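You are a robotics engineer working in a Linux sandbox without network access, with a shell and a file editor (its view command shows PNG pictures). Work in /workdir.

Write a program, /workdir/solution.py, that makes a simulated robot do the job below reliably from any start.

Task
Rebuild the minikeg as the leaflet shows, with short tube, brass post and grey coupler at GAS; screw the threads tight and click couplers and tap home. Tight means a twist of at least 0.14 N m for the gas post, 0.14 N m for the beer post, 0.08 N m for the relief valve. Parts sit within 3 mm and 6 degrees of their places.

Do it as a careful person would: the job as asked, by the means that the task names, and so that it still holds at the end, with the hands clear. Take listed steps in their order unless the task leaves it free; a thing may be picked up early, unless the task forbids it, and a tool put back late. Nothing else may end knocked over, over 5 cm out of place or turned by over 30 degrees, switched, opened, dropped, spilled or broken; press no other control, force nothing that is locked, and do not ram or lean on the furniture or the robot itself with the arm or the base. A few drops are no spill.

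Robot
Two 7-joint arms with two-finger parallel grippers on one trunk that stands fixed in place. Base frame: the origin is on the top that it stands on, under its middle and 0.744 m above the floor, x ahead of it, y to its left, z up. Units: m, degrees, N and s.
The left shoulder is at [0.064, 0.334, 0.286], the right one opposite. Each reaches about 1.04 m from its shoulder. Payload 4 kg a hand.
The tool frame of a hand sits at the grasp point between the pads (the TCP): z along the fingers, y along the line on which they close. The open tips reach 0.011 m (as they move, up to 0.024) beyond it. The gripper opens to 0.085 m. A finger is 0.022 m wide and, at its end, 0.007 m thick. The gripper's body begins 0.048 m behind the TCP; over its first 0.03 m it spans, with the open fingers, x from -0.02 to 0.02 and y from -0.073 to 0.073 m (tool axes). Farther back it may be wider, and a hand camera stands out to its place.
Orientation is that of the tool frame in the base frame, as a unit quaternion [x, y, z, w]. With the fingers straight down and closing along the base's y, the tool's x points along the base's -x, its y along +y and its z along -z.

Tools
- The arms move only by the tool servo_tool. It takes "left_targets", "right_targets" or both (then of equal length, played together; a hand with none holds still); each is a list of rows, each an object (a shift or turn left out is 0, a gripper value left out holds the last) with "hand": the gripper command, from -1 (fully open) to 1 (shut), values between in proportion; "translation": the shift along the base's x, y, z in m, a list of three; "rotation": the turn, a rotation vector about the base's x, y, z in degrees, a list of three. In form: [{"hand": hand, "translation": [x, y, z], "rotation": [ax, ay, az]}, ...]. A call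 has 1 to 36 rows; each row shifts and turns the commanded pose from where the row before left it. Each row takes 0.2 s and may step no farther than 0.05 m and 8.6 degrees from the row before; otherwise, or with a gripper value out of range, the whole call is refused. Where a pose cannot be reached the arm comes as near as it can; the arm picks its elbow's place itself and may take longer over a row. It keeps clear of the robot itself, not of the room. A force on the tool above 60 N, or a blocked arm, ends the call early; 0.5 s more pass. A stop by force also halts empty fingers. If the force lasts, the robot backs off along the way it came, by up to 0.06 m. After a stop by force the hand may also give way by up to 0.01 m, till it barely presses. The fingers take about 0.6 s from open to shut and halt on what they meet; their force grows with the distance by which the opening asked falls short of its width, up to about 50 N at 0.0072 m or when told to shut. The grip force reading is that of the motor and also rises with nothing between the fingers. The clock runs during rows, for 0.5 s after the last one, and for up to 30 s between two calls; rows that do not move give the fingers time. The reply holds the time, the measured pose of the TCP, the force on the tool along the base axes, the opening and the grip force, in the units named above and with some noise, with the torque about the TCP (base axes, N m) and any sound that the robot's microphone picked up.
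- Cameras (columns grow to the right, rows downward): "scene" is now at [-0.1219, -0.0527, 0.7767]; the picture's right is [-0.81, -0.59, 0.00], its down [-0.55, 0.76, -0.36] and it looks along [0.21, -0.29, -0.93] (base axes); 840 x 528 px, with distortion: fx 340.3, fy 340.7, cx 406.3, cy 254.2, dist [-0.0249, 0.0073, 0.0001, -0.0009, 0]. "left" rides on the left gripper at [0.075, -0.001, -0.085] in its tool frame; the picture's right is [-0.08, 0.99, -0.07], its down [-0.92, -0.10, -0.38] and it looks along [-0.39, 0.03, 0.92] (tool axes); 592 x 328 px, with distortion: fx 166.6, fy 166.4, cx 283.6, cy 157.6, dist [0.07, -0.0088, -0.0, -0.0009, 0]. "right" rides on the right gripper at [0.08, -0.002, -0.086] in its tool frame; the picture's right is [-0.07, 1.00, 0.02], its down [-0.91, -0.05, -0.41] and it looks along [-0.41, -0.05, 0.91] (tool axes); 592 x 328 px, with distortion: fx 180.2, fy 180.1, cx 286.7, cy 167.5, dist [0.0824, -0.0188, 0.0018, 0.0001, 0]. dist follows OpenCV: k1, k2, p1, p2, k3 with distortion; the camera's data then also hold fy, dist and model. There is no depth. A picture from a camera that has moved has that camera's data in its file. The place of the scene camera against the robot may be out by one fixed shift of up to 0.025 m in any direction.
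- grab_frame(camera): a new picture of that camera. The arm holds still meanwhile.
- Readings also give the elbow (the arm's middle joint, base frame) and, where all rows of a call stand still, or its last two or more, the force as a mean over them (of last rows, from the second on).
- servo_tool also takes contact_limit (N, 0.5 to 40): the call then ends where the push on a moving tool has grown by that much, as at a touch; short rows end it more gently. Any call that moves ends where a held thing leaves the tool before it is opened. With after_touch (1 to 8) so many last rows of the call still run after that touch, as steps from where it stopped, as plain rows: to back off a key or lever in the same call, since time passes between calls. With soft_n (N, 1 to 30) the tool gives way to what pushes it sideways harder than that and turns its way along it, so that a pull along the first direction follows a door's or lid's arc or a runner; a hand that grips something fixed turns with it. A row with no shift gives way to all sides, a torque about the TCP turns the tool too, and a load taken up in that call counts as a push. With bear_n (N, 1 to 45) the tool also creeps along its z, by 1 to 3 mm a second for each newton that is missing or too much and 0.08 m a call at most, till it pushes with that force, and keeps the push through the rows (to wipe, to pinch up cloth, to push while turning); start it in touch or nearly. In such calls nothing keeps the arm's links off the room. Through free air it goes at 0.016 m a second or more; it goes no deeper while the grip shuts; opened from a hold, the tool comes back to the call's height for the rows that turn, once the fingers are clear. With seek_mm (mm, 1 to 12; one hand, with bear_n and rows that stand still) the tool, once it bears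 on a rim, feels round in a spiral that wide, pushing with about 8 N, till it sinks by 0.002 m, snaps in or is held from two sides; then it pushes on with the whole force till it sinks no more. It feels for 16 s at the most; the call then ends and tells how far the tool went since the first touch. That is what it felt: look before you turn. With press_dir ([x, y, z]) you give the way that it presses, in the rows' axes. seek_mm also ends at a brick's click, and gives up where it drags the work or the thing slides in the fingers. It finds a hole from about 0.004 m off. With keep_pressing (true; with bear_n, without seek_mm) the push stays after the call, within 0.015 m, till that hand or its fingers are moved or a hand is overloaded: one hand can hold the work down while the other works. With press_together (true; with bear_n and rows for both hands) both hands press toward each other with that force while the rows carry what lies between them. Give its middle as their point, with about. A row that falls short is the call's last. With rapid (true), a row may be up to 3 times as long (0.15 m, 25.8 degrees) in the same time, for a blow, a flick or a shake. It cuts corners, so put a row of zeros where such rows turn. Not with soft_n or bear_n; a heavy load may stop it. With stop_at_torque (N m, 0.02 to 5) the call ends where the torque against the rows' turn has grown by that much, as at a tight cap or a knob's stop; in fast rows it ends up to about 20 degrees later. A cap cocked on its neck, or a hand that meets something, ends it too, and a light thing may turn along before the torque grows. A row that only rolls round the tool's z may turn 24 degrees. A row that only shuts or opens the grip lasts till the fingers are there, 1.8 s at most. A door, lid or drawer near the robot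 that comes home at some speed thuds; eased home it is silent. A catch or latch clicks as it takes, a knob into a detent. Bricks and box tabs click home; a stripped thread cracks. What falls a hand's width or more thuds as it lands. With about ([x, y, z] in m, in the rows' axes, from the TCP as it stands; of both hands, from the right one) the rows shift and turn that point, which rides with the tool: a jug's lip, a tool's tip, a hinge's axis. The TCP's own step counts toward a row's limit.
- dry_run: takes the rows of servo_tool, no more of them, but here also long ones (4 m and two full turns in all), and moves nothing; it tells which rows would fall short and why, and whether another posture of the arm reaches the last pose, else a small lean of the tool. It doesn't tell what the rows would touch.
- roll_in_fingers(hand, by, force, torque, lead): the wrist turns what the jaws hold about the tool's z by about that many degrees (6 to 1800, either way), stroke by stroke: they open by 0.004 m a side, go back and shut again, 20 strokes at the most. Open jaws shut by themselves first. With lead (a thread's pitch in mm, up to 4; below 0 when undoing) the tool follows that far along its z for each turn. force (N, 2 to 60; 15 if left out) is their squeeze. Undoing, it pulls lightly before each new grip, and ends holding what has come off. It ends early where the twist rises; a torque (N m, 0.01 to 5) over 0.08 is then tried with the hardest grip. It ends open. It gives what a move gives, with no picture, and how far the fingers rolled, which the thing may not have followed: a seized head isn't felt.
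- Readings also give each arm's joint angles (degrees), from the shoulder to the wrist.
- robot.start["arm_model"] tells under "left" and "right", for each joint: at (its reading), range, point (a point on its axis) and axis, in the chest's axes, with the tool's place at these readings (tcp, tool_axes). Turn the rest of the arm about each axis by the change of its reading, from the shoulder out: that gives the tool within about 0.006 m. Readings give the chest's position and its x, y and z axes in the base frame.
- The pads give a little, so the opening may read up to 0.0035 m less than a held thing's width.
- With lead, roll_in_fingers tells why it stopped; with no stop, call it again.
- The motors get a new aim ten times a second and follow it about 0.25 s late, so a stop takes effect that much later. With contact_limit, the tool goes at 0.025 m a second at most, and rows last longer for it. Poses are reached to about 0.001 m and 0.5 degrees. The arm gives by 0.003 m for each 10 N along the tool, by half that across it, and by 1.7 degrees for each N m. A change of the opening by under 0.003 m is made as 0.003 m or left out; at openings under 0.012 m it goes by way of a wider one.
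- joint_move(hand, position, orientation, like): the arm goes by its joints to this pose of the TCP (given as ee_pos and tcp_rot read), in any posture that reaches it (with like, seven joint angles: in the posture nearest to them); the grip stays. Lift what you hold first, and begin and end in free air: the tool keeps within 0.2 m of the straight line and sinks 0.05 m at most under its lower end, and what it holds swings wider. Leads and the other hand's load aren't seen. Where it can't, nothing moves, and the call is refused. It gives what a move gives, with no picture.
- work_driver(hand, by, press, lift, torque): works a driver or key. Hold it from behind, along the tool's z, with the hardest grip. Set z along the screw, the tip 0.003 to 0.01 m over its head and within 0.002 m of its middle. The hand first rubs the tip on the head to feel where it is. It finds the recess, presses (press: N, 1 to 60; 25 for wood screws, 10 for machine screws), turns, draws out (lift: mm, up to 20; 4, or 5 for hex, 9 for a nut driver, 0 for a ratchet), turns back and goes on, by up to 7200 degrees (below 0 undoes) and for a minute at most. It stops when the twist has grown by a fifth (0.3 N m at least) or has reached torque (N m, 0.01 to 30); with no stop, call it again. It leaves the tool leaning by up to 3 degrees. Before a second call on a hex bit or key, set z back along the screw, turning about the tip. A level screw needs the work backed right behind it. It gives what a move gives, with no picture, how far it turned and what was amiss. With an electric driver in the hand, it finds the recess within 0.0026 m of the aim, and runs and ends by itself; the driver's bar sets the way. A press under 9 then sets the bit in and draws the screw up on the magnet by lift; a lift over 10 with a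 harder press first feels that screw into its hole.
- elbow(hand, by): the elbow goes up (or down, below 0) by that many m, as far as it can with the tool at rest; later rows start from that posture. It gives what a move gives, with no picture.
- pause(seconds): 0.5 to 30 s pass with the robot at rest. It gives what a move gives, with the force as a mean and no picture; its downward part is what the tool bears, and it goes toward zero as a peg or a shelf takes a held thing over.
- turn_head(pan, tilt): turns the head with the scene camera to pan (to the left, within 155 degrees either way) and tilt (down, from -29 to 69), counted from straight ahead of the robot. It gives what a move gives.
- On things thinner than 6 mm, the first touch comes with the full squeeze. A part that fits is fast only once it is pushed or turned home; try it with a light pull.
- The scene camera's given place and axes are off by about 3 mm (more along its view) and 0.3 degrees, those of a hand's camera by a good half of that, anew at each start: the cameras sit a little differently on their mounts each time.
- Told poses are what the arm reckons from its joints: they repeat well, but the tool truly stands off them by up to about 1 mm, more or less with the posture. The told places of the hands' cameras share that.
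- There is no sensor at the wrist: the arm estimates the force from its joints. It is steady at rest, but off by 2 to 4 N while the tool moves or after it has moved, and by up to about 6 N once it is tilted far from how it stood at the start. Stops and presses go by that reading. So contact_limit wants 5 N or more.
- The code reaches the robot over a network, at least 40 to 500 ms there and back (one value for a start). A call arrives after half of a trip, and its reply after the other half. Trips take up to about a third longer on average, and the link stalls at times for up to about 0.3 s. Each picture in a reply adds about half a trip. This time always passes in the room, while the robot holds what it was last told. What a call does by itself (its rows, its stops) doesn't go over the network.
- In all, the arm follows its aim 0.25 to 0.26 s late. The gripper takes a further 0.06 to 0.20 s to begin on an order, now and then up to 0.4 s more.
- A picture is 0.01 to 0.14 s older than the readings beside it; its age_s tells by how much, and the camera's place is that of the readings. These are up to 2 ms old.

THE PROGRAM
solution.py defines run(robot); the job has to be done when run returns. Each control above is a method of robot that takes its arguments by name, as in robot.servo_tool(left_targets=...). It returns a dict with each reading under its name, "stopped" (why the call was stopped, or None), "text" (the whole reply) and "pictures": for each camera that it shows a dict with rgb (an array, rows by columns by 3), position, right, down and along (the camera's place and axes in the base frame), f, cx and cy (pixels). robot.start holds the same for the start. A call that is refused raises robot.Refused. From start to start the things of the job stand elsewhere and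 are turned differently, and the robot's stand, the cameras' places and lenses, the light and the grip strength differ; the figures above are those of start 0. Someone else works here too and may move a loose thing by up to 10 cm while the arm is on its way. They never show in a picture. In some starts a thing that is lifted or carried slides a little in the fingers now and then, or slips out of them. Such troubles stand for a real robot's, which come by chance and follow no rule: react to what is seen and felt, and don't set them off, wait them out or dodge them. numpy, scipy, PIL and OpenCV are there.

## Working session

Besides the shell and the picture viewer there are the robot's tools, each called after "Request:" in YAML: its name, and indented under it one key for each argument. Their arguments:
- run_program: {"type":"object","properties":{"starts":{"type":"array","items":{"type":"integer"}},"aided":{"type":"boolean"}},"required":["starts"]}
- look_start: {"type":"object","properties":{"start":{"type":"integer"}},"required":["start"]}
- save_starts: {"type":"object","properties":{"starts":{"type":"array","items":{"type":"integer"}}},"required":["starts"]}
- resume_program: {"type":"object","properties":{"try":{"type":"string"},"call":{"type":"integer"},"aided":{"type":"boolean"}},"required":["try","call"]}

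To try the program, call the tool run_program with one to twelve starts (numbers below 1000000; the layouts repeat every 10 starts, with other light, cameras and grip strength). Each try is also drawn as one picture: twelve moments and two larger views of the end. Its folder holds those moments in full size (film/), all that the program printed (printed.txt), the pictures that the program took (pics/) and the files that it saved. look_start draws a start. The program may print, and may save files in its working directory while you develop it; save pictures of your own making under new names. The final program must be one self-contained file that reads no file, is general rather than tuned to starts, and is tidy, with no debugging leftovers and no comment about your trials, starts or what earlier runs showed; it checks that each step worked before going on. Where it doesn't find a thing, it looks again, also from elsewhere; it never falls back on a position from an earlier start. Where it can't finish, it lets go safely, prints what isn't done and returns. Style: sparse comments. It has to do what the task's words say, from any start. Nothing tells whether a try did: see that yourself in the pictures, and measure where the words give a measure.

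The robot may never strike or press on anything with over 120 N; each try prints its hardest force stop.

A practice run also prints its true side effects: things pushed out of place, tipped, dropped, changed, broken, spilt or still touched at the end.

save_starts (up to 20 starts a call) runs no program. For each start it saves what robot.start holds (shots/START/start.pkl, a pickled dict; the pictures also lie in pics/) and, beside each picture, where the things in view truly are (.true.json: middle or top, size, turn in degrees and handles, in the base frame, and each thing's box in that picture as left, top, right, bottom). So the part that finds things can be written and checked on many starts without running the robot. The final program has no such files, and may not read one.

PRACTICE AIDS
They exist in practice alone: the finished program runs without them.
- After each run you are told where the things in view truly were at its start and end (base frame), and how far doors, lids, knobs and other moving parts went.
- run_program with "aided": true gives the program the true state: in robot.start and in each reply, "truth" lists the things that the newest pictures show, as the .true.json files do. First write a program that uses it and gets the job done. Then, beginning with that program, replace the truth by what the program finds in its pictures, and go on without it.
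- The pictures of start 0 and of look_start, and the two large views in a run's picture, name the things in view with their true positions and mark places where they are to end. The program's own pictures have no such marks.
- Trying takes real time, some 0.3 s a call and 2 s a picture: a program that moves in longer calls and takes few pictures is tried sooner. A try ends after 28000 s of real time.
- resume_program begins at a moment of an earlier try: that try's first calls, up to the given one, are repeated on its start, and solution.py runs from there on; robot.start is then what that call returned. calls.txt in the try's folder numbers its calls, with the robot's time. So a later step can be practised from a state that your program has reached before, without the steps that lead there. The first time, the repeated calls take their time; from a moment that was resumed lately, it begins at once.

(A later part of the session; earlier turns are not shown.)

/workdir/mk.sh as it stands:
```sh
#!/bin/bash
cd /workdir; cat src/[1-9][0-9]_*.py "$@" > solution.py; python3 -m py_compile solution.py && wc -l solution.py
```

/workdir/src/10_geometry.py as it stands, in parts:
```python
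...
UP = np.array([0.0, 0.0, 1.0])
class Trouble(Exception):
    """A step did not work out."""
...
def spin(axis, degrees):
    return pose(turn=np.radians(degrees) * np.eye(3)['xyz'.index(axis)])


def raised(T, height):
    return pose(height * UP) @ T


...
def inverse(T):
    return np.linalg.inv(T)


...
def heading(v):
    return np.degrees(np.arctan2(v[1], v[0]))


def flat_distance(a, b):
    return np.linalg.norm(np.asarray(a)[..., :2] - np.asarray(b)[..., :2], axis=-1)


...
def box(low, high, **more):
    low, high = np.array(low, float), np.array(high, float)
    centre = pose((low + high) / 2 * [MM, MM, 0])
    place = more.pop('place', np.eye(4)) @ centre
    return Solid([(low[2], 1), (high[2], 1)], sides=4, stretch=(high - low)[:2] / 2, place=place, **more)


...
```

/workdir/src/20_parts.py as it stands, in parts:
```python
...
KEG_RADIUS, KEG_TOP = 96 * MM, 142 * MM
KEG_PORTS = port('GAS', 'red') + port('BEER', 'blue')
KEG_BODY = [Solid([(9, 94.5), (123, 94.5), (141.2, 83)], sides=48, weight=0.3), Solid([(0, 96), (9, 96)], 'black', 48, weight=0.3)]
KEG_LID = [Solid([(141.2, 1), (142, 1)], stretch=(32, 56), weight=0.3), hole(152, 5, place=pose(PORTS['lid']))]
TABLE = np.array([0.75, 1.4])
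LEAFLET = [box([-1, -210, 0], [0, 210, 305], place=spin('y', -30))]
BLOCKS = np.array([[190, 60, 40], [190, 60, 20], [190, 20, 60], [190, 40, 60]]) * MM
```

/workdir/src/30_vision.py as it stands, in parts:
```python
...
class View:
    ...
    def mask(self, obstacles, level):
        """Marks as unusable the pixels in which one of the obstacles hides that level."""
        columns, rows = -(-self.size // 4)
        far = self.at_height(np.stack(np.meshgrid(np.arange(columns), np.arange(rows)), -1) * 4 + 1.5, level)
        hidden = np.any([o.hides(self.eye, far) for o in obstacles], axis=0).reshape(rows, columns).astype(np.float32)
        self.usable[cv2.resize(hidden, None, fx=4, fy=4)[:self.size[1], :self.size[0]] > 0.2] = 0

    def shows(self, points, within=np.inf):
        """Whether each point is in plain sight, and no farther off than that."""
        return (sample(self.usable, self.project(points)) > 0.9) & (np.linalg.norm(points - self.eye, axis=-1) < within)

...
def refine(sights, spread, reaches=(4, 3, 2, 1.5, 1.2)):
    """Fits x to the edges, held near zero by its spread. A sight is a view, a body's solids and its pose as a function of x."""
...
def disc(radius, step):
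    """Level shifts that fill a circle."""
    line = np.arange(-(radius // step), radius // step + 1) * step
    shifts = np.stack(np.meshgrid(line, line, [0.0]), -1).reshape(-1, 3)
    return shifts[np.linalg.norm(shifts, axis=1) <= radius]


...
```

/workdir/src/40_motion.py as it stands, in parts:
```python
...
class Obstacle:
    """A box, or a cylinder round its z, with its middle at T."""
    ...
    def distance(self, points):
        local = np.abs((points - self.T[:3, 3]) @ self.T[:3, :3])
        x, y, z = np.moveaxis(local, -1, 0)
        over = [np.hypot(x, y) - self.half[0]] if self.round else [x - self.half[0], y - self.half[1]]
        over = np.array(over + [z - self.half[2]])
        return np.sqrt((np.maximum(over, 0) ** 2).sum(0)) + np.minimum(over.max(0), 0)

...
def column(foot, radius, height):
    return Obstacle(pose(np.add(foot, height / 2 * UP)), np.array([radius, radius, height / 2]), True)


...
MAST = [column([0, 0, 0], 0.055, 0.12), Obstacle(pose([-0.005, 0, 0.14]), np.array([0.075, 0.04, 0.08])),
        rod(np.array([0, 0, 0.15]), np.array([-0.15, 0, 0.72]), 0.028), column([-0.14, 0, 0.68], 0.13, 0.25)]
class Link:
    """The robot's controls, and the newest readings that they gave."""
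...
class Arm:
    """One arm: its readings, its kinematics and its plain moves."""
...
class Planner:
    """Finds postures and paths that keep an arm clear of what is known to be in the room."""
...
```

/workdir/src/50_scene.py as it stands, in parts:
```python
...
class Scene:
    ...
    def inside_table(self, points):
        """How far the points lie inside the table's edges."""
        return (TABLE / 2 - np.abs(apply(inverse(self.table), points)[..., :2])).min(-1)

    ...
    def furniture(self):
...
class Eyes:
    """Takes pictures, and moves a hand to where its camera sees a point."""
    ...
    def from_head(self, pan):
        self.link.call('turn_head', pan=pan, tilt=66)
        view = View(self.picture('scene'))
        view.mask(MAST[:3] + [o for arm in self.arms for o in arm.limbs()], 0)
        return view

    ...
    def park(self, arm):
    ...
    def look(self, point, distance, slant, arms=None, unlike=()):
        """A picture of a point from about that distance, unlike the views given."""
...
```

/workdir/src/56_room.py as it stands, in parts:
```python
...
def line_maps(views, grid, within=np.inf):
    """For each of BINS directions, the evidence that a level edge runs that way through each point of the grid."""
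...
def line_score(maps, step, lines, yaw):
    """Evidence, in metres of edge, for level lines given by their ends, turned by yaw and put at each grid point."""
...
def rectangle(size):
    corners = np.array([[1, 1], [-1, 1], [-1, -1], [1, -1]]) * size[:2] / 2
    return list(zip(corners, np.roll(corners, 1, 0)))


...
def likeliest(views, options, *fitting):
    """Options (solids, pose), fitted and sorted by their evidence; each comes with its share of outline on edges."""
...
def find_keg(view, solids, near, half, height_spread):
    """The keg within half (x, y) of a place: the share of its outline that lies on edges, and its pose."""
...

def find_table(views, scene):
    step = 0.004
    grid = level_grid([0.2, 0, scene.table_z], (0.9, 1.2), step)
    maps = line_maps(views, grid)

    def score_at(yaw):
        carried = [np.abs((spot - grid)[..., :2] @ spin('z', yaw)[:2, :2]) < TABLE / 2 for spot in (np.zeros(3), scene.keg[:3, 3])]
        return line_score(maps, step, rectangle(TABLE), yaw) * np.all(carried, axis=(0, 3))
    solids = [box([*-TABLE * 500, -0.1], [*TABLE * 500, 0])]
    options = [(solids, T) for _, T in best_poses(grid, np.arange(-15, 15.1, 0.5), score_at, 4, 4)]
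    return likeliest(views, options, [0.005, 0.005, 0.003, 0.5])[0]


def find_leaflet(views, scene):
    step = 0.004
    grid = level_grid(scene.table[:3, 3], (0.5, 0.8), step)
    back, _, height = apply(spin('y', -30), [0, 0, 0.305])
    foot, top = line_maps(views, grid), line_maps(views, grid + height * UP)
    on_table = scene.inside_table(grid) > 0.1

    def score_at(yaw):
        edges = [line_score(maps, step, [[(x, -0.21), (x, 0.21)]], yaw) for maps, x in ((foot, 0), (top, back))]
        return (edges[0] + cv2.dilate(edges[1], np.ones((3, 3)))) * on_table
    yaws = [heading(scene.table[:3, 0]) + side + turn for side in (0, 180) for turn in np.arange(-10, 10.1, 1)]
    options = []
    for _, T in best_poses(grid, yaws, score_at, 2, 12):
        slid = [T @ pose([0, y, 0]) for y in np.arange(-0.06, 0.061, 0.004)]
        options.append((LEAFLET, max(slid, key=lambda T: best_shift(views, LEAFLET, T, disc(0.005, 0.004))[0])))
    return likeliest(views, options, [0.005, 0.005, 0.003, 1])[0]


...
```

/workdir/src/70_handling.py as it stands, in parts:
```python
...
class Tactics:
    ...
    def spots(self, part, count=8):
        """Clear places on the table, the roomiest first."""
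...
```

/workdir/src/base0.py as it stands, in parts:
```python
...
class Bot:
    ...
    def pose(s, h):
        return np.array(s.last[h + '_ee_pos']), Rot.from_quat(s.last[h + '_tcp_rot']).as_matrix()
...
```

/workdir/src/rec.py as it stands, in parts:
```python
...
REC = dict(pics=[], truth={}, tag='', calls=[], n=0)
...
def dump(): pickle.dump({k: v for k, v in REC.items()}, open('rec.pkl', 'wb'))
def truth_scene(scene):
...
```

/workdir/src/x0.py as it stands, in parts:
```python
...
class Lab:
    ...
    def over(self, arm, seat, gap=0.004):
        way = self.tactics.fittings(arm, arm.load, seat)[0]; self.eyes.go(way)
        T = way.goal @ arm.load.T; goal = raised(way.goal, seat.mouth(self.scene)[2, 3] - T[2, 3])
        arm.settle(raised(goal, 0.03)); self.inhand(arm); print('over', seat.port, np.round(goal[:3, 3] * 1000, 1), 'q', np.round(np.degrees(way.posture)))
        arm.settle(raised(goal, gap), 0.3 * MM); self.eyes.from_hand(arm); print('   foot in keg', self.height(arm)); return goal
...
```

View /workdir/v/a.png

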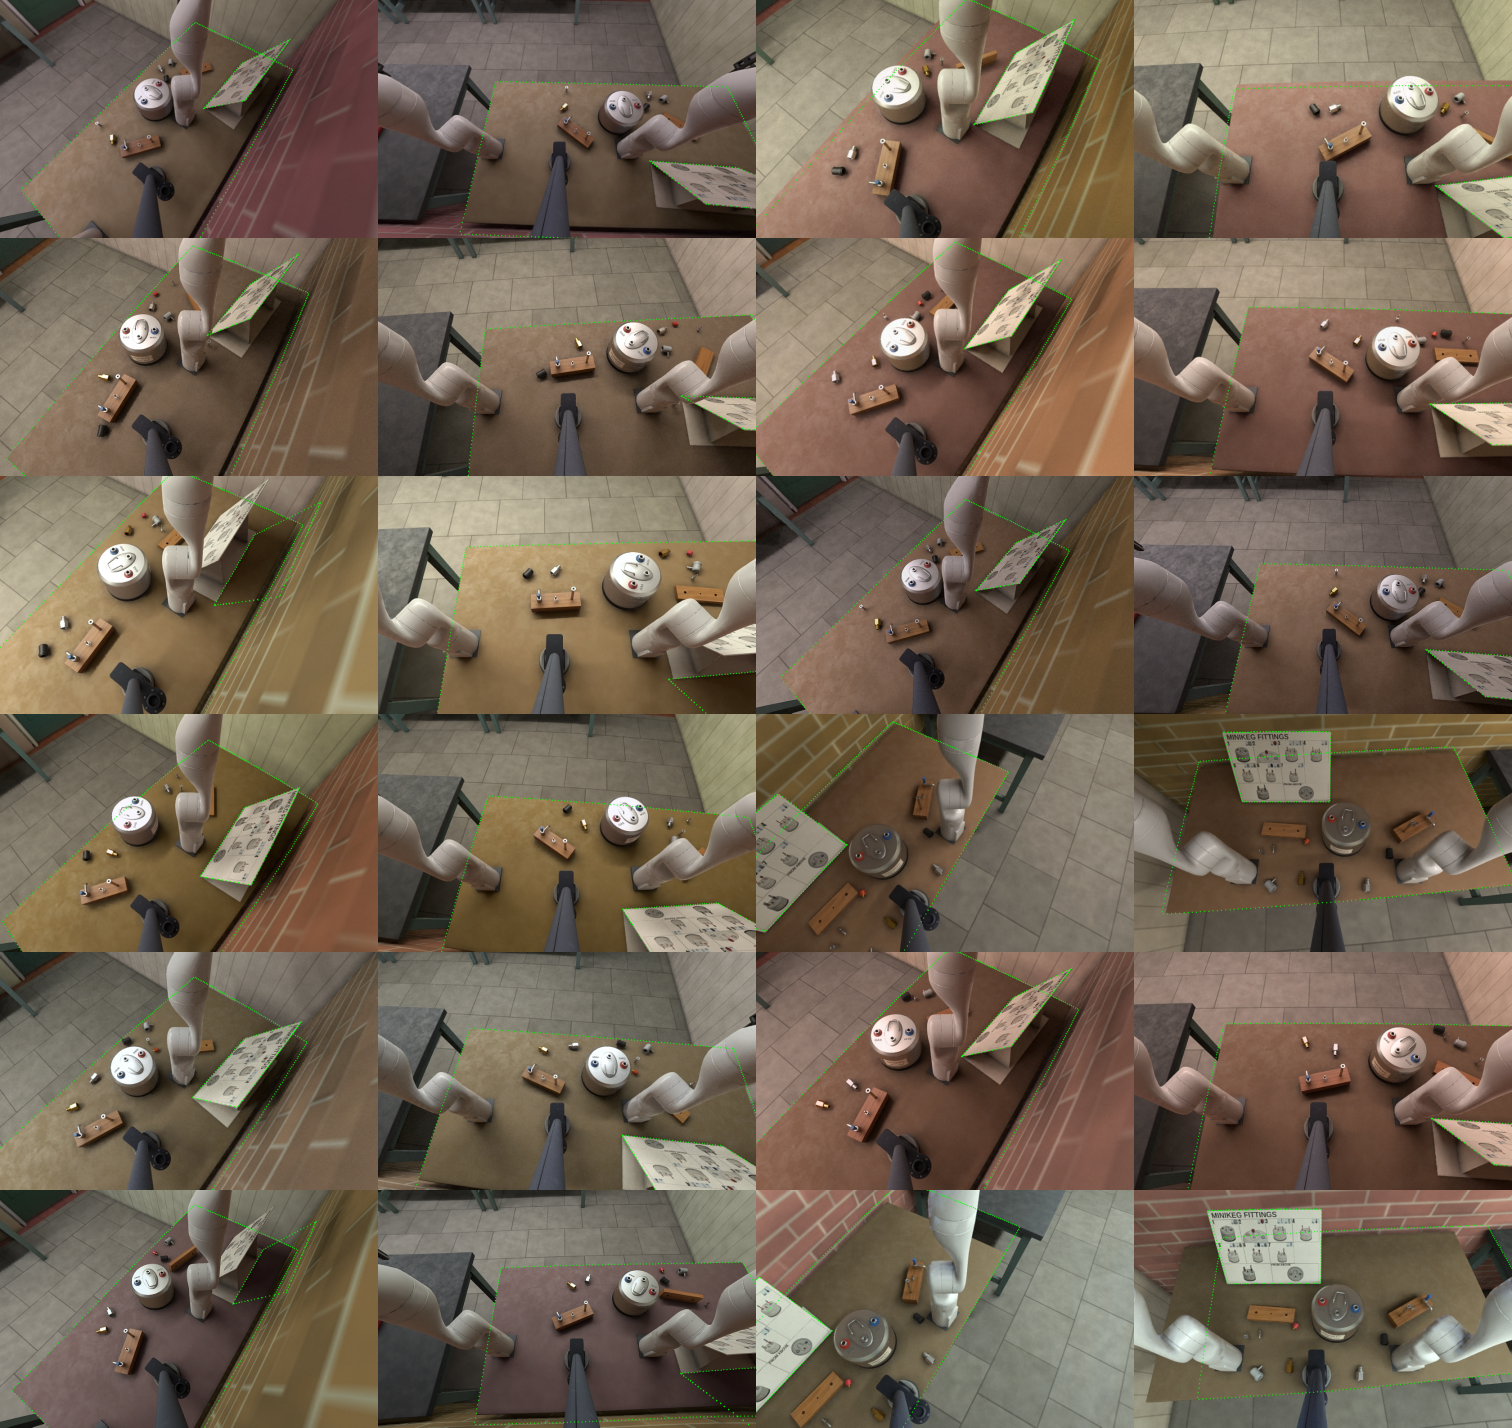

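```bash
cd /workdir; python3 - <<'E'
s=open('src/20_parts.py').read()
s=s.replace("LEAFLET = [box([-1, -210, 0], [0, 210, 305], place=spin('y', -30))]","LEAFLET = [box([-1, -210, 0], [0, 210, 305], place=spin('y', -30)), box([-193, -210, 0], [-2, 210, 1])]")
s=s.replace("\nTABLE = ","KEG = KEG_BODY + KEG_PORTS + KEG_LID\n\nTABLE = ")
open('src/20_parts.py','w').write(s)
s=open('src/56_room.py').read()
s=s.replace('''    maps = line_maps(views, grid)

    def score_at(yaw):
        carried = [np.abs((spot - grid)[..., :2] @ spin('z', yaw)[:2, :2]) < TABLE / 2 for spot in (np.zeros(3), scene.keg[:3, 3])]
''','''    maps = np.array([cv2.dilate(plane, np.ones((3, 3))) for plane in line_maps(views, grid)])

    def score_at(yaw):
        carried = [np.abs((spot - grid)[..., :2] @ spin('z', yaw)[:2, :2]) < TABLE / 2 + 0.02 for spot in standing]
''').replace("def find_table(views, scene):\n","def find_table(views, scene, standing):\n    \"\"\"The table on which things stand at these spots.\"\"\"\n").replace("score_at, 4, 4)]","score_at, 4, 8)]")
s=s.replace('''        edges = [line_score(maps, step, [[(x, -0.21), (x, 0.21)]], yaw) for maps, x in ((foot, 0), (top, back))]
        return (edges[0] + cv2.dilate(edges[1], np.ones((3, 3)))) * on_table
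''','''        ridge = line_score(top, step, [[(back, -0.21), (back, 0.21)]], yaw)
        return (line_score(foot, step, np.array(rectangle(plate)) - [plate[0] / 2, 0], yaw) + cv2.dilate(ridge, np.ones((3, 3)))) * on_table
''').replace("    on_table = scene.inside_table(grid) > 0.1\n","    plate, on_table = np.array([0.193, 0.42]), scene.inside_table(grid) > 0.15\n")
s=s.replace("return likeliest(views, options, [0.005, 0.005, 0.003, 0.5])[0]","return likeliest(views, options, [0.005, 0.005, 0.0001, 0.5])[0][::2]").replace("return likeliest(views, options, [0.005, 0.005, 0.003, 1])[0]","return likeliest(views, options, [0.005, 0.005, 0.0001, 1])[0][::2]")
open('src/56_room.py','w').write(s)
E
cat > src/60_survey.py <<'E'


# ---------------------------------------------------------------- looking round

class Survey:
    """Finds the keg, the furniture and the parts, and finds them again when they have moved."""

    def __init__(self, eyes):
        self.eyes, self.arms, self.scene = eyes, eyes.arms, eyes.scene

    def room(self):
        eyes, scene = self.eyes, self.scene
        behind = Obstacle(pose([-0.7, 0, 0]), np.array([0.5, 2, 2]))
        scene.unknown = [behind, column([0, 0, 0], 2, 0.28)]
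        for arm in self.arms:
            eyes.park(arm)
        overviews = [eyes.from_head(pan) for pan in (-50, 50, 0)]
        sightings = [find_keg(view, KEG, np.array([0.3, 0, 0]), (0.5, 0.9), 0.015) for view in overviews]
        share, rough = max(sightings, key=lambda sighting: sighting[0])
        for spot in np.array([[0.3, -0.3, 0], [0.3, 0, 0], [0.3, 0.3, 0], [0.3, -0.6, 0], [0.3, 0.6, 0]]):
            if share < 0.42:
                share, rough = find_keg(eyes.look(spot + KEG_TOP * UP, 0.3, 15), KEG, spot, (0.35, 0.35), 0.01)
        if share < 0.42:
            raise Trouble('the keg is not in sight')
        scene.keg = raised(rough, -rough[2, 3])
        scene.unknown = [behind] + [Obstacle(pose(scene.keg[:3, 3]) @ spin('z', turn) @ pose([1.2, 0, 0]), np.array([1, 2, 0.28]))
                                    for turn in range(0, 360, 90)]
        views = self.calibrate()
        for view, (share, T) in zip(overviews, sightings):
            view.T = pose((scene.keg - (T if share > 0.42 else rough))[:3, 3]) @ view.T
        for view in views + overviews:
            view.mask(scene.furniture(), scene.table_z)
        share, scene.table = find_table(views + overviews, scene, [scene.keg[:3, 3]] + [arm.base for arm in self.arms])
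        print('table', share, scene.table[:3, 3], heading(scene.table[:3, 0]))
        share, scene.leaflet = find_leaflet(views + overviews, scene)
        print('leaflet', share, scene.leaflet[:3, 3], heading(scene.leaflet[:3, 0]))
        return views

    def calibrate(self):
        """Fits the keg's pose and the true places of the hands' cameras to views from all round."""
        scene, views, poses = self.scene, [], []
        for arm in self.arms:
            taken = []
            for slant in (15, 15, 35, 35):
                try:
                    taken.append(self.eyes.look(scene.keg[:3, 3] + 0.16 * UP, 0.18, slant, [arm], taken))
                except Trouble:
                    continue
                share, T = find_keg(taken[-1], KEG, scene.keg[:3, 3], (0.16, 0.16), 0.01)
                if share > 0.4:
                    views.append(taken[-1])
                    poses.append(T)
        if len(views) < 3:
            raise Trouble('the hands do not see the keg')
        start = min(poses, key=lambda T: sum(np.abs(T - other).sum() for other in poses)).copy()
        start[:3, 3] = np.median([T[:3, 3] for T in poses], axis=0)

        def keg(x):
            return pose(x[:3]) @ start @ spin('z', x[3])

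        def fix(x, arm):
            return pose(*x[4:].reshape(2, 2, 3)[self.arms.index(arm)])
        sights = [(v, KEG_PORTS, lambda x, v=v: v.tool @ inverse(v.tool @ fix(x, v.arm)) @ keg(x)) for v in views]
        x = refine(sights, [0.005, 0.005, 0.01, 1] + [0.003] * 12, (6, 5, 4, 3, 2, 1.5, 1.2, 1.2))
        scene.keg, scene.table_z = keg(x), keg(x)[2, 3]
        for view in views:
            view.arm.camera_fix = fix(x, view.arm)
            view.T = view.tool @ view.arm.camera_fix @ inverse(view.tool) @ view.T
        return views

    def sweep(self, centre, radius, views=(), distance=0.27):
        """Pictures that, with those given, show the table round a place twice over."""
        scene, views = self.scene, list(views)
        points = disc(radius, 0.03) + [*centre[:2], scene.table_z + 0.01]
        fixtures = scene.furniture() + MAST + [arm.plate for arm in self.arms]
        points = points[(scene.inside_table(points) > 0) & (points[:, 0] > -0.08) & np.all([o.distance(points) > 0.012 for o in fixtures], 0)]
        wanted = np.full(len(points), 2) - sum(view.shows(points, 0.37) for view in views)
        while (wanted > 0).any():
            open_points = points[wanted > 0]
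            first = open_points[open_points[:, 1].argmax()]
            near = open_points[flat_distance(open_points, first) < 0.22]
            target = near[flat_distance(near, near.mean(0)).argmin()]
            wanted[flat_distance(points, target) < 0.065] -= 1
            try:
                view = self.eyes.look(target, distance, 15, unlike=[v for v in views if v.shows(target, 0.37)])
            except Trouble:
                continue
            wanted[flat_distance(points, target) >= 0.065] -= view.shows(points, 0.37)[flat_distance(points, target) >= 0.065]
            views.append(view)
        return views
E
cat > src/e5.py <<'E'

def run(robot):
    try: collect(robot)
    finally: dump()
def collect(robot):
    link = Link(robot); arms = [Arm(link, 'left'), Arm(link, 'right')]; scene = Scene(); planner = Planner(arms, scene); eyes = Eyes(link, arms, planner); survey = Survey(eyes)
    REC['start'] = {k: v for k, v in robot.start.items()}
    REC['tag'] = 'keg'; views = survey.room(); print('room', link.readings['clock'], len(views), np.round(scene.keg[:3, 3] * 1000, 1))
    K = REC['truth']['party minikeg']
    for n in range(20, 30):
        import glob
        T = pickle.load(open(glob.glob(f'/workdir/runs/00[67]_start{n}')[0] + '/rec.pkl', 'rb'))['truth']
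        if np.linalg.norm(np.subtract(T['party minikeg']['centre'], K['centre'])) < 0.003: break
    t = T['leaflet']; L = pose([*t['centre'][:2], scene.table_z]) @ spin('z', t['yaw'] - 90) @ pose([0.0965, 0, 0])
    print('leaflet error', np.round((scene.leaflet - L)[:3, 3] * 1000)); scene.leaflet = L
    REC['scene'] = (scene.table_z, scene.table, scene.leaflet, scene.keg); REC['fix'] = {a.name: a.camera_fix for a in arms}
    scene.unknown = [column([0, 0, 0], 2, 0.135)]
    REC['tag'] = 'survey'; views = survey.sweep(scene.keg[:3, 3], 0.53); print('survey', link.readings['clock'], len(views))
    keep = REC['scene']; REC['truth'] = dict(T); truth_scene(scene); scene.table_z, scene.table, scene.leaflet, scene.keg = keep
    for t in sorted(T.values(), key=lambda t: t['centre'][1]):
        if t['name'] in ('party minikeg', 'leaflet', 'high oak block'): continue
        REC['tag'] = t['name'] + str(t['centre']); views = []
        p = np.array(t['centre']); p[2] = max(p[2], t['foot_top_z'][1] - 0.025) + 0.03 * ('block' in t['name'])
        for slant in (15, 35):
            try: views.append(eyes.look(p, 0.145, slant, None, views))
            except Trouble as e: print(t['name'], e)
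E
./mk.sh src/rec.py src/e5.py
```

```text
1470 solution.py
```

Request:
run_program:
  starts: [38,33]
  aided: true

```text
start 38: the program crashed; ended at 0 s after 0 calls; force stops 0; side effects: none; picture: runs/014_start38/film.png
truly, at the start (base frame, m): party minikeg middle [0.29, -0.29, 0.075], turned -22.0 degrees; poppet middle [0.336, -0.583, 0.018], turned 178.0 degrees; long dip tube middle [0.226, -0.065, 0.065], turned -52.0 degrees; poppet middle [0.223, -0.003, 0.051], turned 152.0 degrees; gas post middle [0.465, -0.489, 0.01], turned -64.0 degrees; gas coupler middle [0.392, -0.602, 0.01], turned 79.0 degrees; beer post middle [0.373, -0.003, 0.01], turned -40.0 degrees; beer coupler middle [0.354, 0.113, 0.013], turned -35.0 degrees; relief valve middle [0.465, -0.605, 0.007], turned -47.0 degrees; keg tap middle [0.239, 0.06, 0.059], turned 94.0 degrees; low oak block middle [0.26, -0.588, 0.007], turned 85.0 degrees; high oak block middle [0.223, -0.003, 0.017], turned 94.0 degrees
truly, at the end (base frame, m): party minikeg middle [0.29, -0.29, 0.075], turned -22.0 degrees; poppet middle [0.336, -0.583, 0.018], turned 178.0 degrees; long dip tube middle [0.226, -0.065, 0.065], turned -52.0 degrees; poppet middle [0.223, -0.003, 0.051], turned 152.0 degrees; gas post middle [0.465, -0.489, 0.01], turned -64.0 degrees; gas coupler middle [0.392, -0.602, 0.01], turned 79.0 degrees; beer post middle [0.373, -0.003, 0.01], turned -40.0 degrees; beer coupler middle [0.354, 0.113, 0.013], turned -35.0 degrees; relief valve middle [0.465, -0.605, 0.007], turned -47.0 degrees; keg tap middle [0.239, 0.06, 0.059], turned 94.0 degrees; low oak block middle [0.26, -0.588, 0.007], turned 85.0 degrees; high oak block middle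 [0.223, -0.003, 0.017], turned 94.0 degrees
Traceback (most recent call last):
  File "solution.py", line 1447, in run
    try: collect(robot)
         ~~~~~~~^^^^^^^
  File "solution.py", line 1452, in collect
    REC['tag'] = 'keg'; views = survey.room(); print('room', link.readings['clock'], len(views), np.round(scene.keg[:3, 3] * 1000, 1))
                                ~~~~~~~~~~~^^
  File "solution.py", line 1184, in room
    eyes.park(arm)
    ~~~~~~~~~^^^^^
  File "solution.py", line 941, in park
    self.planner.travel(arm, ways[0].hover)
    ~~~~~~~~~~~~~~~~~~~^^^^^^^^^^^^^^^^^^^^
  File "solution.py", line 800, in travel
    path = self.route(arm, goal)
  File "solution.py", line 797, in route
    raise Trouble(f'no clear path for the {arm.name} arm')
<run_path>.Trouble: no clear path for the left arm

start 33: the program crashed; ended at 0 s after 0 calls; force stops 0; side effects: none; picture: runs/014_start33/film.png
truly, at the start (base frame, m): party minikeg middle [0.22, -0.076, 0.077], turned -103.0 degrees; short dip tube middle [0.138, 0.267, 0.021], turned -143.0 degrees; poppet middle [0.162, 0.225, 0.005], turned 93.0 degrees; long dip tube middle [0.221, -0.327, 0.067], turned -170.0 degrees; poppet middle [0.251, -0.381, 0.053], turned 23.0 degrees; gas post middle [0.034, 0.098, 0.012], turned -1.0 degrees; gas coupler middle [0.012, 0.212, 0.012], turned -31.0 degrees; beer post middle [0.007, -0.158, 0.012], turned -6.0 degrees; beer coupler middle [0.133, -0.262, 0.015], turned -6.0 degrees; relief valve middle [0.189, 0.086, 0.009], turned -126.0 degrees; keg tap middle [0.263, -0.445, 0.061], turned -61.0 degrees; leaflet middle [0.487, 0.192, 0.132], turned -90.0 degrees; high oak block middle [0.251, -0.381, 0.019], turned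 -61.0 degrees
truly, at the end (base frame, m): party minikeg middle [0.22, -0.076, 0.077], turned -103.0 degrees; short dip tube middle [0.138, 0.267, 0.021], turned -143.0 degrees; poppet middle [0.162, 0.225, 0.005], turned 93.0 degrees; long dip tube middle [0.221, -0.327, 0.067], turned -170.0 degrees; poppet middle [0.251, -0.381, 0.053], turned 23.0 degrees; gas post middle [0.034, 0.098, 0.012], turned -1.0 degrees; gas coupler middle [0.012, 0.212, 0.012], turned -31.0 degrees; beer post middle [0.007, -0.158, 0.012], turned -6.0 degrees; beer coupler middle [0.133, -0.262, 0.015], turned -6.0 degrees; relief valve middle [0.189, 0.086, 0.009], turned -126.0 degrees; keg tap middle [0.263, -0.445, 0.061], turned -61.0 degrees; leaflet middle [0.487, 0.192, 0.132], turned -90.0 degrees; high oak block middle [0.251, -0.381, 0.019], turned -61.0 degrees
Traceback (most recent call last):
  File "solution.py", line 1447, in run
    try: collect(robot)
         ~~~~~~~^^^^^^^
  File "solution.py", line 1452, in collect
    REC['tag'] = 'keg'; views = survey.room(); print('room', link.readings['clock'], len(views), np.round(scene.keg[:3, 3] * 1000, 1))
                                ~~~~~~~~~~~^^
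  File "solution.py", line 1184, in room
    eyes.park(arm)
    ~~~~~~~~~^^^^^
  File "solution.py", line 941, in park
    self.planner.travel(arm, ways[0].hover)
    ~~~~~~~~~~~~~~~~~~~^^^^^^^^^^^^^^^^^^^^
  File "solution.py", line 800, in travel
    path = self.route(arm, goal)
  File "solution.py", line 797, in route
    raise Trouble(f'no clear path for the {arm.name} arm')
<run_path>.Trouble: no clear path for the left arm
```

```bash
cd /workdir; ls -la . src data; wc -l src/*.py
```

```text
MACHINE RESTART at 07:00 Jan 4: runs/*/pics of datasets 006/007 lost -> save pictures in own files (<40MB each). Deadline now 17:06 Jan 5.
Exp 010: tubes (flange grip, drop 5mm) and poppets (stem grip) went in fine; tube middles keg z 134 / 93, poppet middle 170 (foot ~149, touch force at 148.6). Replay on resume is NOT exact (valve was lost in replay).
Exp 011: posts touch at foot 149; roll_in_fingers has ~60 s limit -> stopped None means NOT tight, call again. state runs/011_start26/'state_beer post_in.pkl' call 425.
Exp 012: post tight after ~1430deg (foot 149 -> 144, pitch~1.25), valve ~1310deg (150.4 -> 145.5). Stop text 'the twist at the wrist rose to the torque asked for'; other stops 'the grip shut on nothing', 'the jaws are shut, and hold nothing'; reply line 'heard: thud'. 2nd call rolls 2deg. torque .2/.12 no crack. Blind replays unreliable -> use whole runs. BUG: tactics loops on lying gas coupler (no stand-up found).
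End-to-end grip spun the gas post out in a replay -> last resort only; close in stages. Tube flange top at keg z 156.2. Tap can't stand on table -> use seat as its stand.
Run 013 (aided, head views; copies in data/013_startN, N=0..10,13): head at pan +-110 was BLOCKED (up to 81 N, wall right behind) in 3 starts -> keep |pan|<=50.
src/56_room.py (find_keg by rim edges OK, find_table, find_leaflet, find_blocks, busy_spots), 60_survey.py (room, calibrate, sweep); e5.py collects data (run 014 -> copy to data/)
.:
total 244
drwxr-xr-x 10 agent agent  4096 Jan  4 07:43 .
drwxr-xr-x 22 root  root   4096 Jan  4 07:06 ..
drwxr-xr-x  2 agent agent  4096 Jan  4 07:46 __pycache__
-rw-r--r--  1 agent agent  3513 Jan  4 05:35 camfix.pkl
-rw-r--r--  1 agent agent   619 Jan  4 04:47 crop.py
drwxr-xr-x 14 agent agent  4096 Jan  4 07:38 data
-rw-r--r--  1 agent agent  3708 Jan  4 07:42 dev.py
-rw-r--r--  1 agent agent 33479 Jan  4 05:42 fits.pkl
-rw-r--r--  1 agent agent  1096 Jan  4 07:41 headfix.pkl
-rwxr-xr-x  1 agent agent   124 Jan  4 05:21 mk.sh
-rw-r--r--  1 agent agent   541 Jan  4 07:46 o1.txt
-rw-r--r--  1 agent agent   544 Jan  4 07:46 o2.txt
drwxr-xr-x  2 agent agent  4096 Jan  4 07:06 pics
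drwxr-xr-x 35 agent agent  4096 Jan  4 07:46 runs
drwxr-xr-x 22 agent agent  4096 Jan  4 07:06 shots
-rw-r--r--  1 agent agent 73605 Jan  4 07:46 solution.py
drwxr-xr-x  2 agent agent  4096 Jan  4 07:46 src
drwxr-xr-x  3 agent agent  4096 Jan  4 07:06 start0
-rw-r--r--  1 agent agent  3235 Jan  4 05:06 t1.py
-rw-r--r--  1 agent agent  2782 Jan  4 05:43 t10.py
-rw-r--r--  1 agent agent   743 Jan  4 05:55 t11.py
-rw-r--r--  1 agent agent  1672 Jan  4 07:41 t12.py
-rw-r--r--  1 agent agent   971 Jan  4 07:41 t13.py
-rw-r--r--  1 agent agent  1465 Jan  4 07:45 t14.py
-rw-r--r--  1 agent agent   750 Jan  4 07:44 t15.py
-rw-r--r--  1 agent agent  2714 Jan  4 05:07 t2.py
-rw-r--r--  1 agent agent   652 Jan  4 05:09 t3.py
-rw-r--r--  1 agent agent   849 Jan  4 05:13 t4.py
-rw-r--r--  1 agent agent   899 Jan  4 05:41 t5.py
-rw-r--r--  1 agent agent  2103 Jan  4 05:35 t6.py
-rw-r--r--  1 agent agent  1031 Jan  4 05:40 t7.py
-rw-r--r--  1 agent agent   635 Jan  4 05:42 t8.py
-rw-r--r--  1 agent agent  1391 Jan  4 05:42 t9.py
drwxr-xr-x  2 agent agent  4096 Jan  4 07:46 v

data:
total 56
drwxr-xr-x 14 agent agent 4096 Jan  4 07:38 .
drwxr-xr-x 10 agent agent 4096 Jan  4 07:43 ..
drwxr-xr-x  3 agent agent 4096 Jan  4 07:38 013_start0
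drwxr-xr-x  3 agent agent 4096 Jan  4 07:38 013_start1
drwxr-xr-x  3 agent agent 4096 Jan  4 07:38 013_start10
drwxr-xr-x  3 agent agent 4096 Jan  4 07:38 013_start13
drwxr-xr-x  3 agent agent 4096 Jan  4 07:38 013_start2
drwxr-xr-x  3 agent agent 4096 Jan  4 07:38 013_start3
drwxr-xr-x  3 agent agent 4096 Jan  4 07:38 013_start4
drwxr-xr-x  3 agent agent 4096 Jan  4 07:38 013_start5
drwxr-xr-x  3 agent agent 4096 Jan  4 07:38 013_start6
drwxr-xr-x  3 agent agent 4096 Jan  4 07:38 013_start7
drwxr-xr-x  3 agent agent 4096 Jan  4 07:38 013_start8
drwxr-xr-x  3 agent agent 4096 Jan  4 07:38 013_start9

src:
total 140
drwxr-xr-x  2 agent agent  4096 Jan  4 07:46 .
drwxr-xr-x 10 agent agent  4096 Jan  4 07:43 ..
-rw-r--r--  1 agent agent  5630 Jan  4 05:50 10_geometry.py
-rw-r--r--  1 agent agent  3946 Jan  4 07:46 20_parts.py
-rw-r--r--  1 agent agent 10846 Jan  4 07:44 30_vision.py
-rw-r--r--  1 agent agent 18753 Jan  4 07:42 40_motion.py
-rw-r--r--  1 agent agent  7172 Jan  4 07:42 50_scene.py
-rw-r--r--  1 agent agent  1628 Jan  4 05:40 55_match.py
-rw-r--r--  1 agent agent  8626 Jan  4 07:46 56_room.py
-rw-r--r--  1 agent agent  4845 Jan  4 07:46 60_survey.py
-rw-r--r--  1 agent agent  8356 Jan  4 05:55 70_handling.py
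-rw-r--r--  1 agent agent  3471 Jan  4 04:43 base0.py
-rw-r--r--  1 agent agent   652 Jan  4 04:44 e1.py
-rw-r--r--  1 agent agent  1607 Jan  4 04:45 e2.py
-rw-r--r--  1 agent agent  1525 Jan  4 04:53 e3.py
-rw-r--r--  1 agent agent  1983 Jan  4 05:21 e4.py
-rw-r--r--  1 agent agent  1849 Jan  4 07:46 e5.py
-rw-r--r--  1 agent agent  2786 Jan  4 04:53 kin0.py
-rw-r--r--  1 agent agent  1954 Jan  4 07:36 rec.py
-rw-r--r--  1 agent agent  8070 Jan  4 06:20 x0.py
-rw-r--r--  1 agent agent  1900 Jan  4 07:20 x1.py
  141 src/10_geometry.py
   81 src/20_parts.py
  210 src/30_vision.py
  378 src/40_motion.py
  160 src/50_scene.py
   32 src/55_match.py
  166 src/56_room.py
   90 src/60_survey.py
  155 src/70_handling.py
   67 src/base0.py
   12 src/e1.py
   26 src/e2.py
   27 src/e3.py
   39 src/e4.py
   26 src/e5.py
   51 src/kin0.py
   31 src/rec.py
  104 src/x0.py
   23 src/x1.py
 1819 total
```

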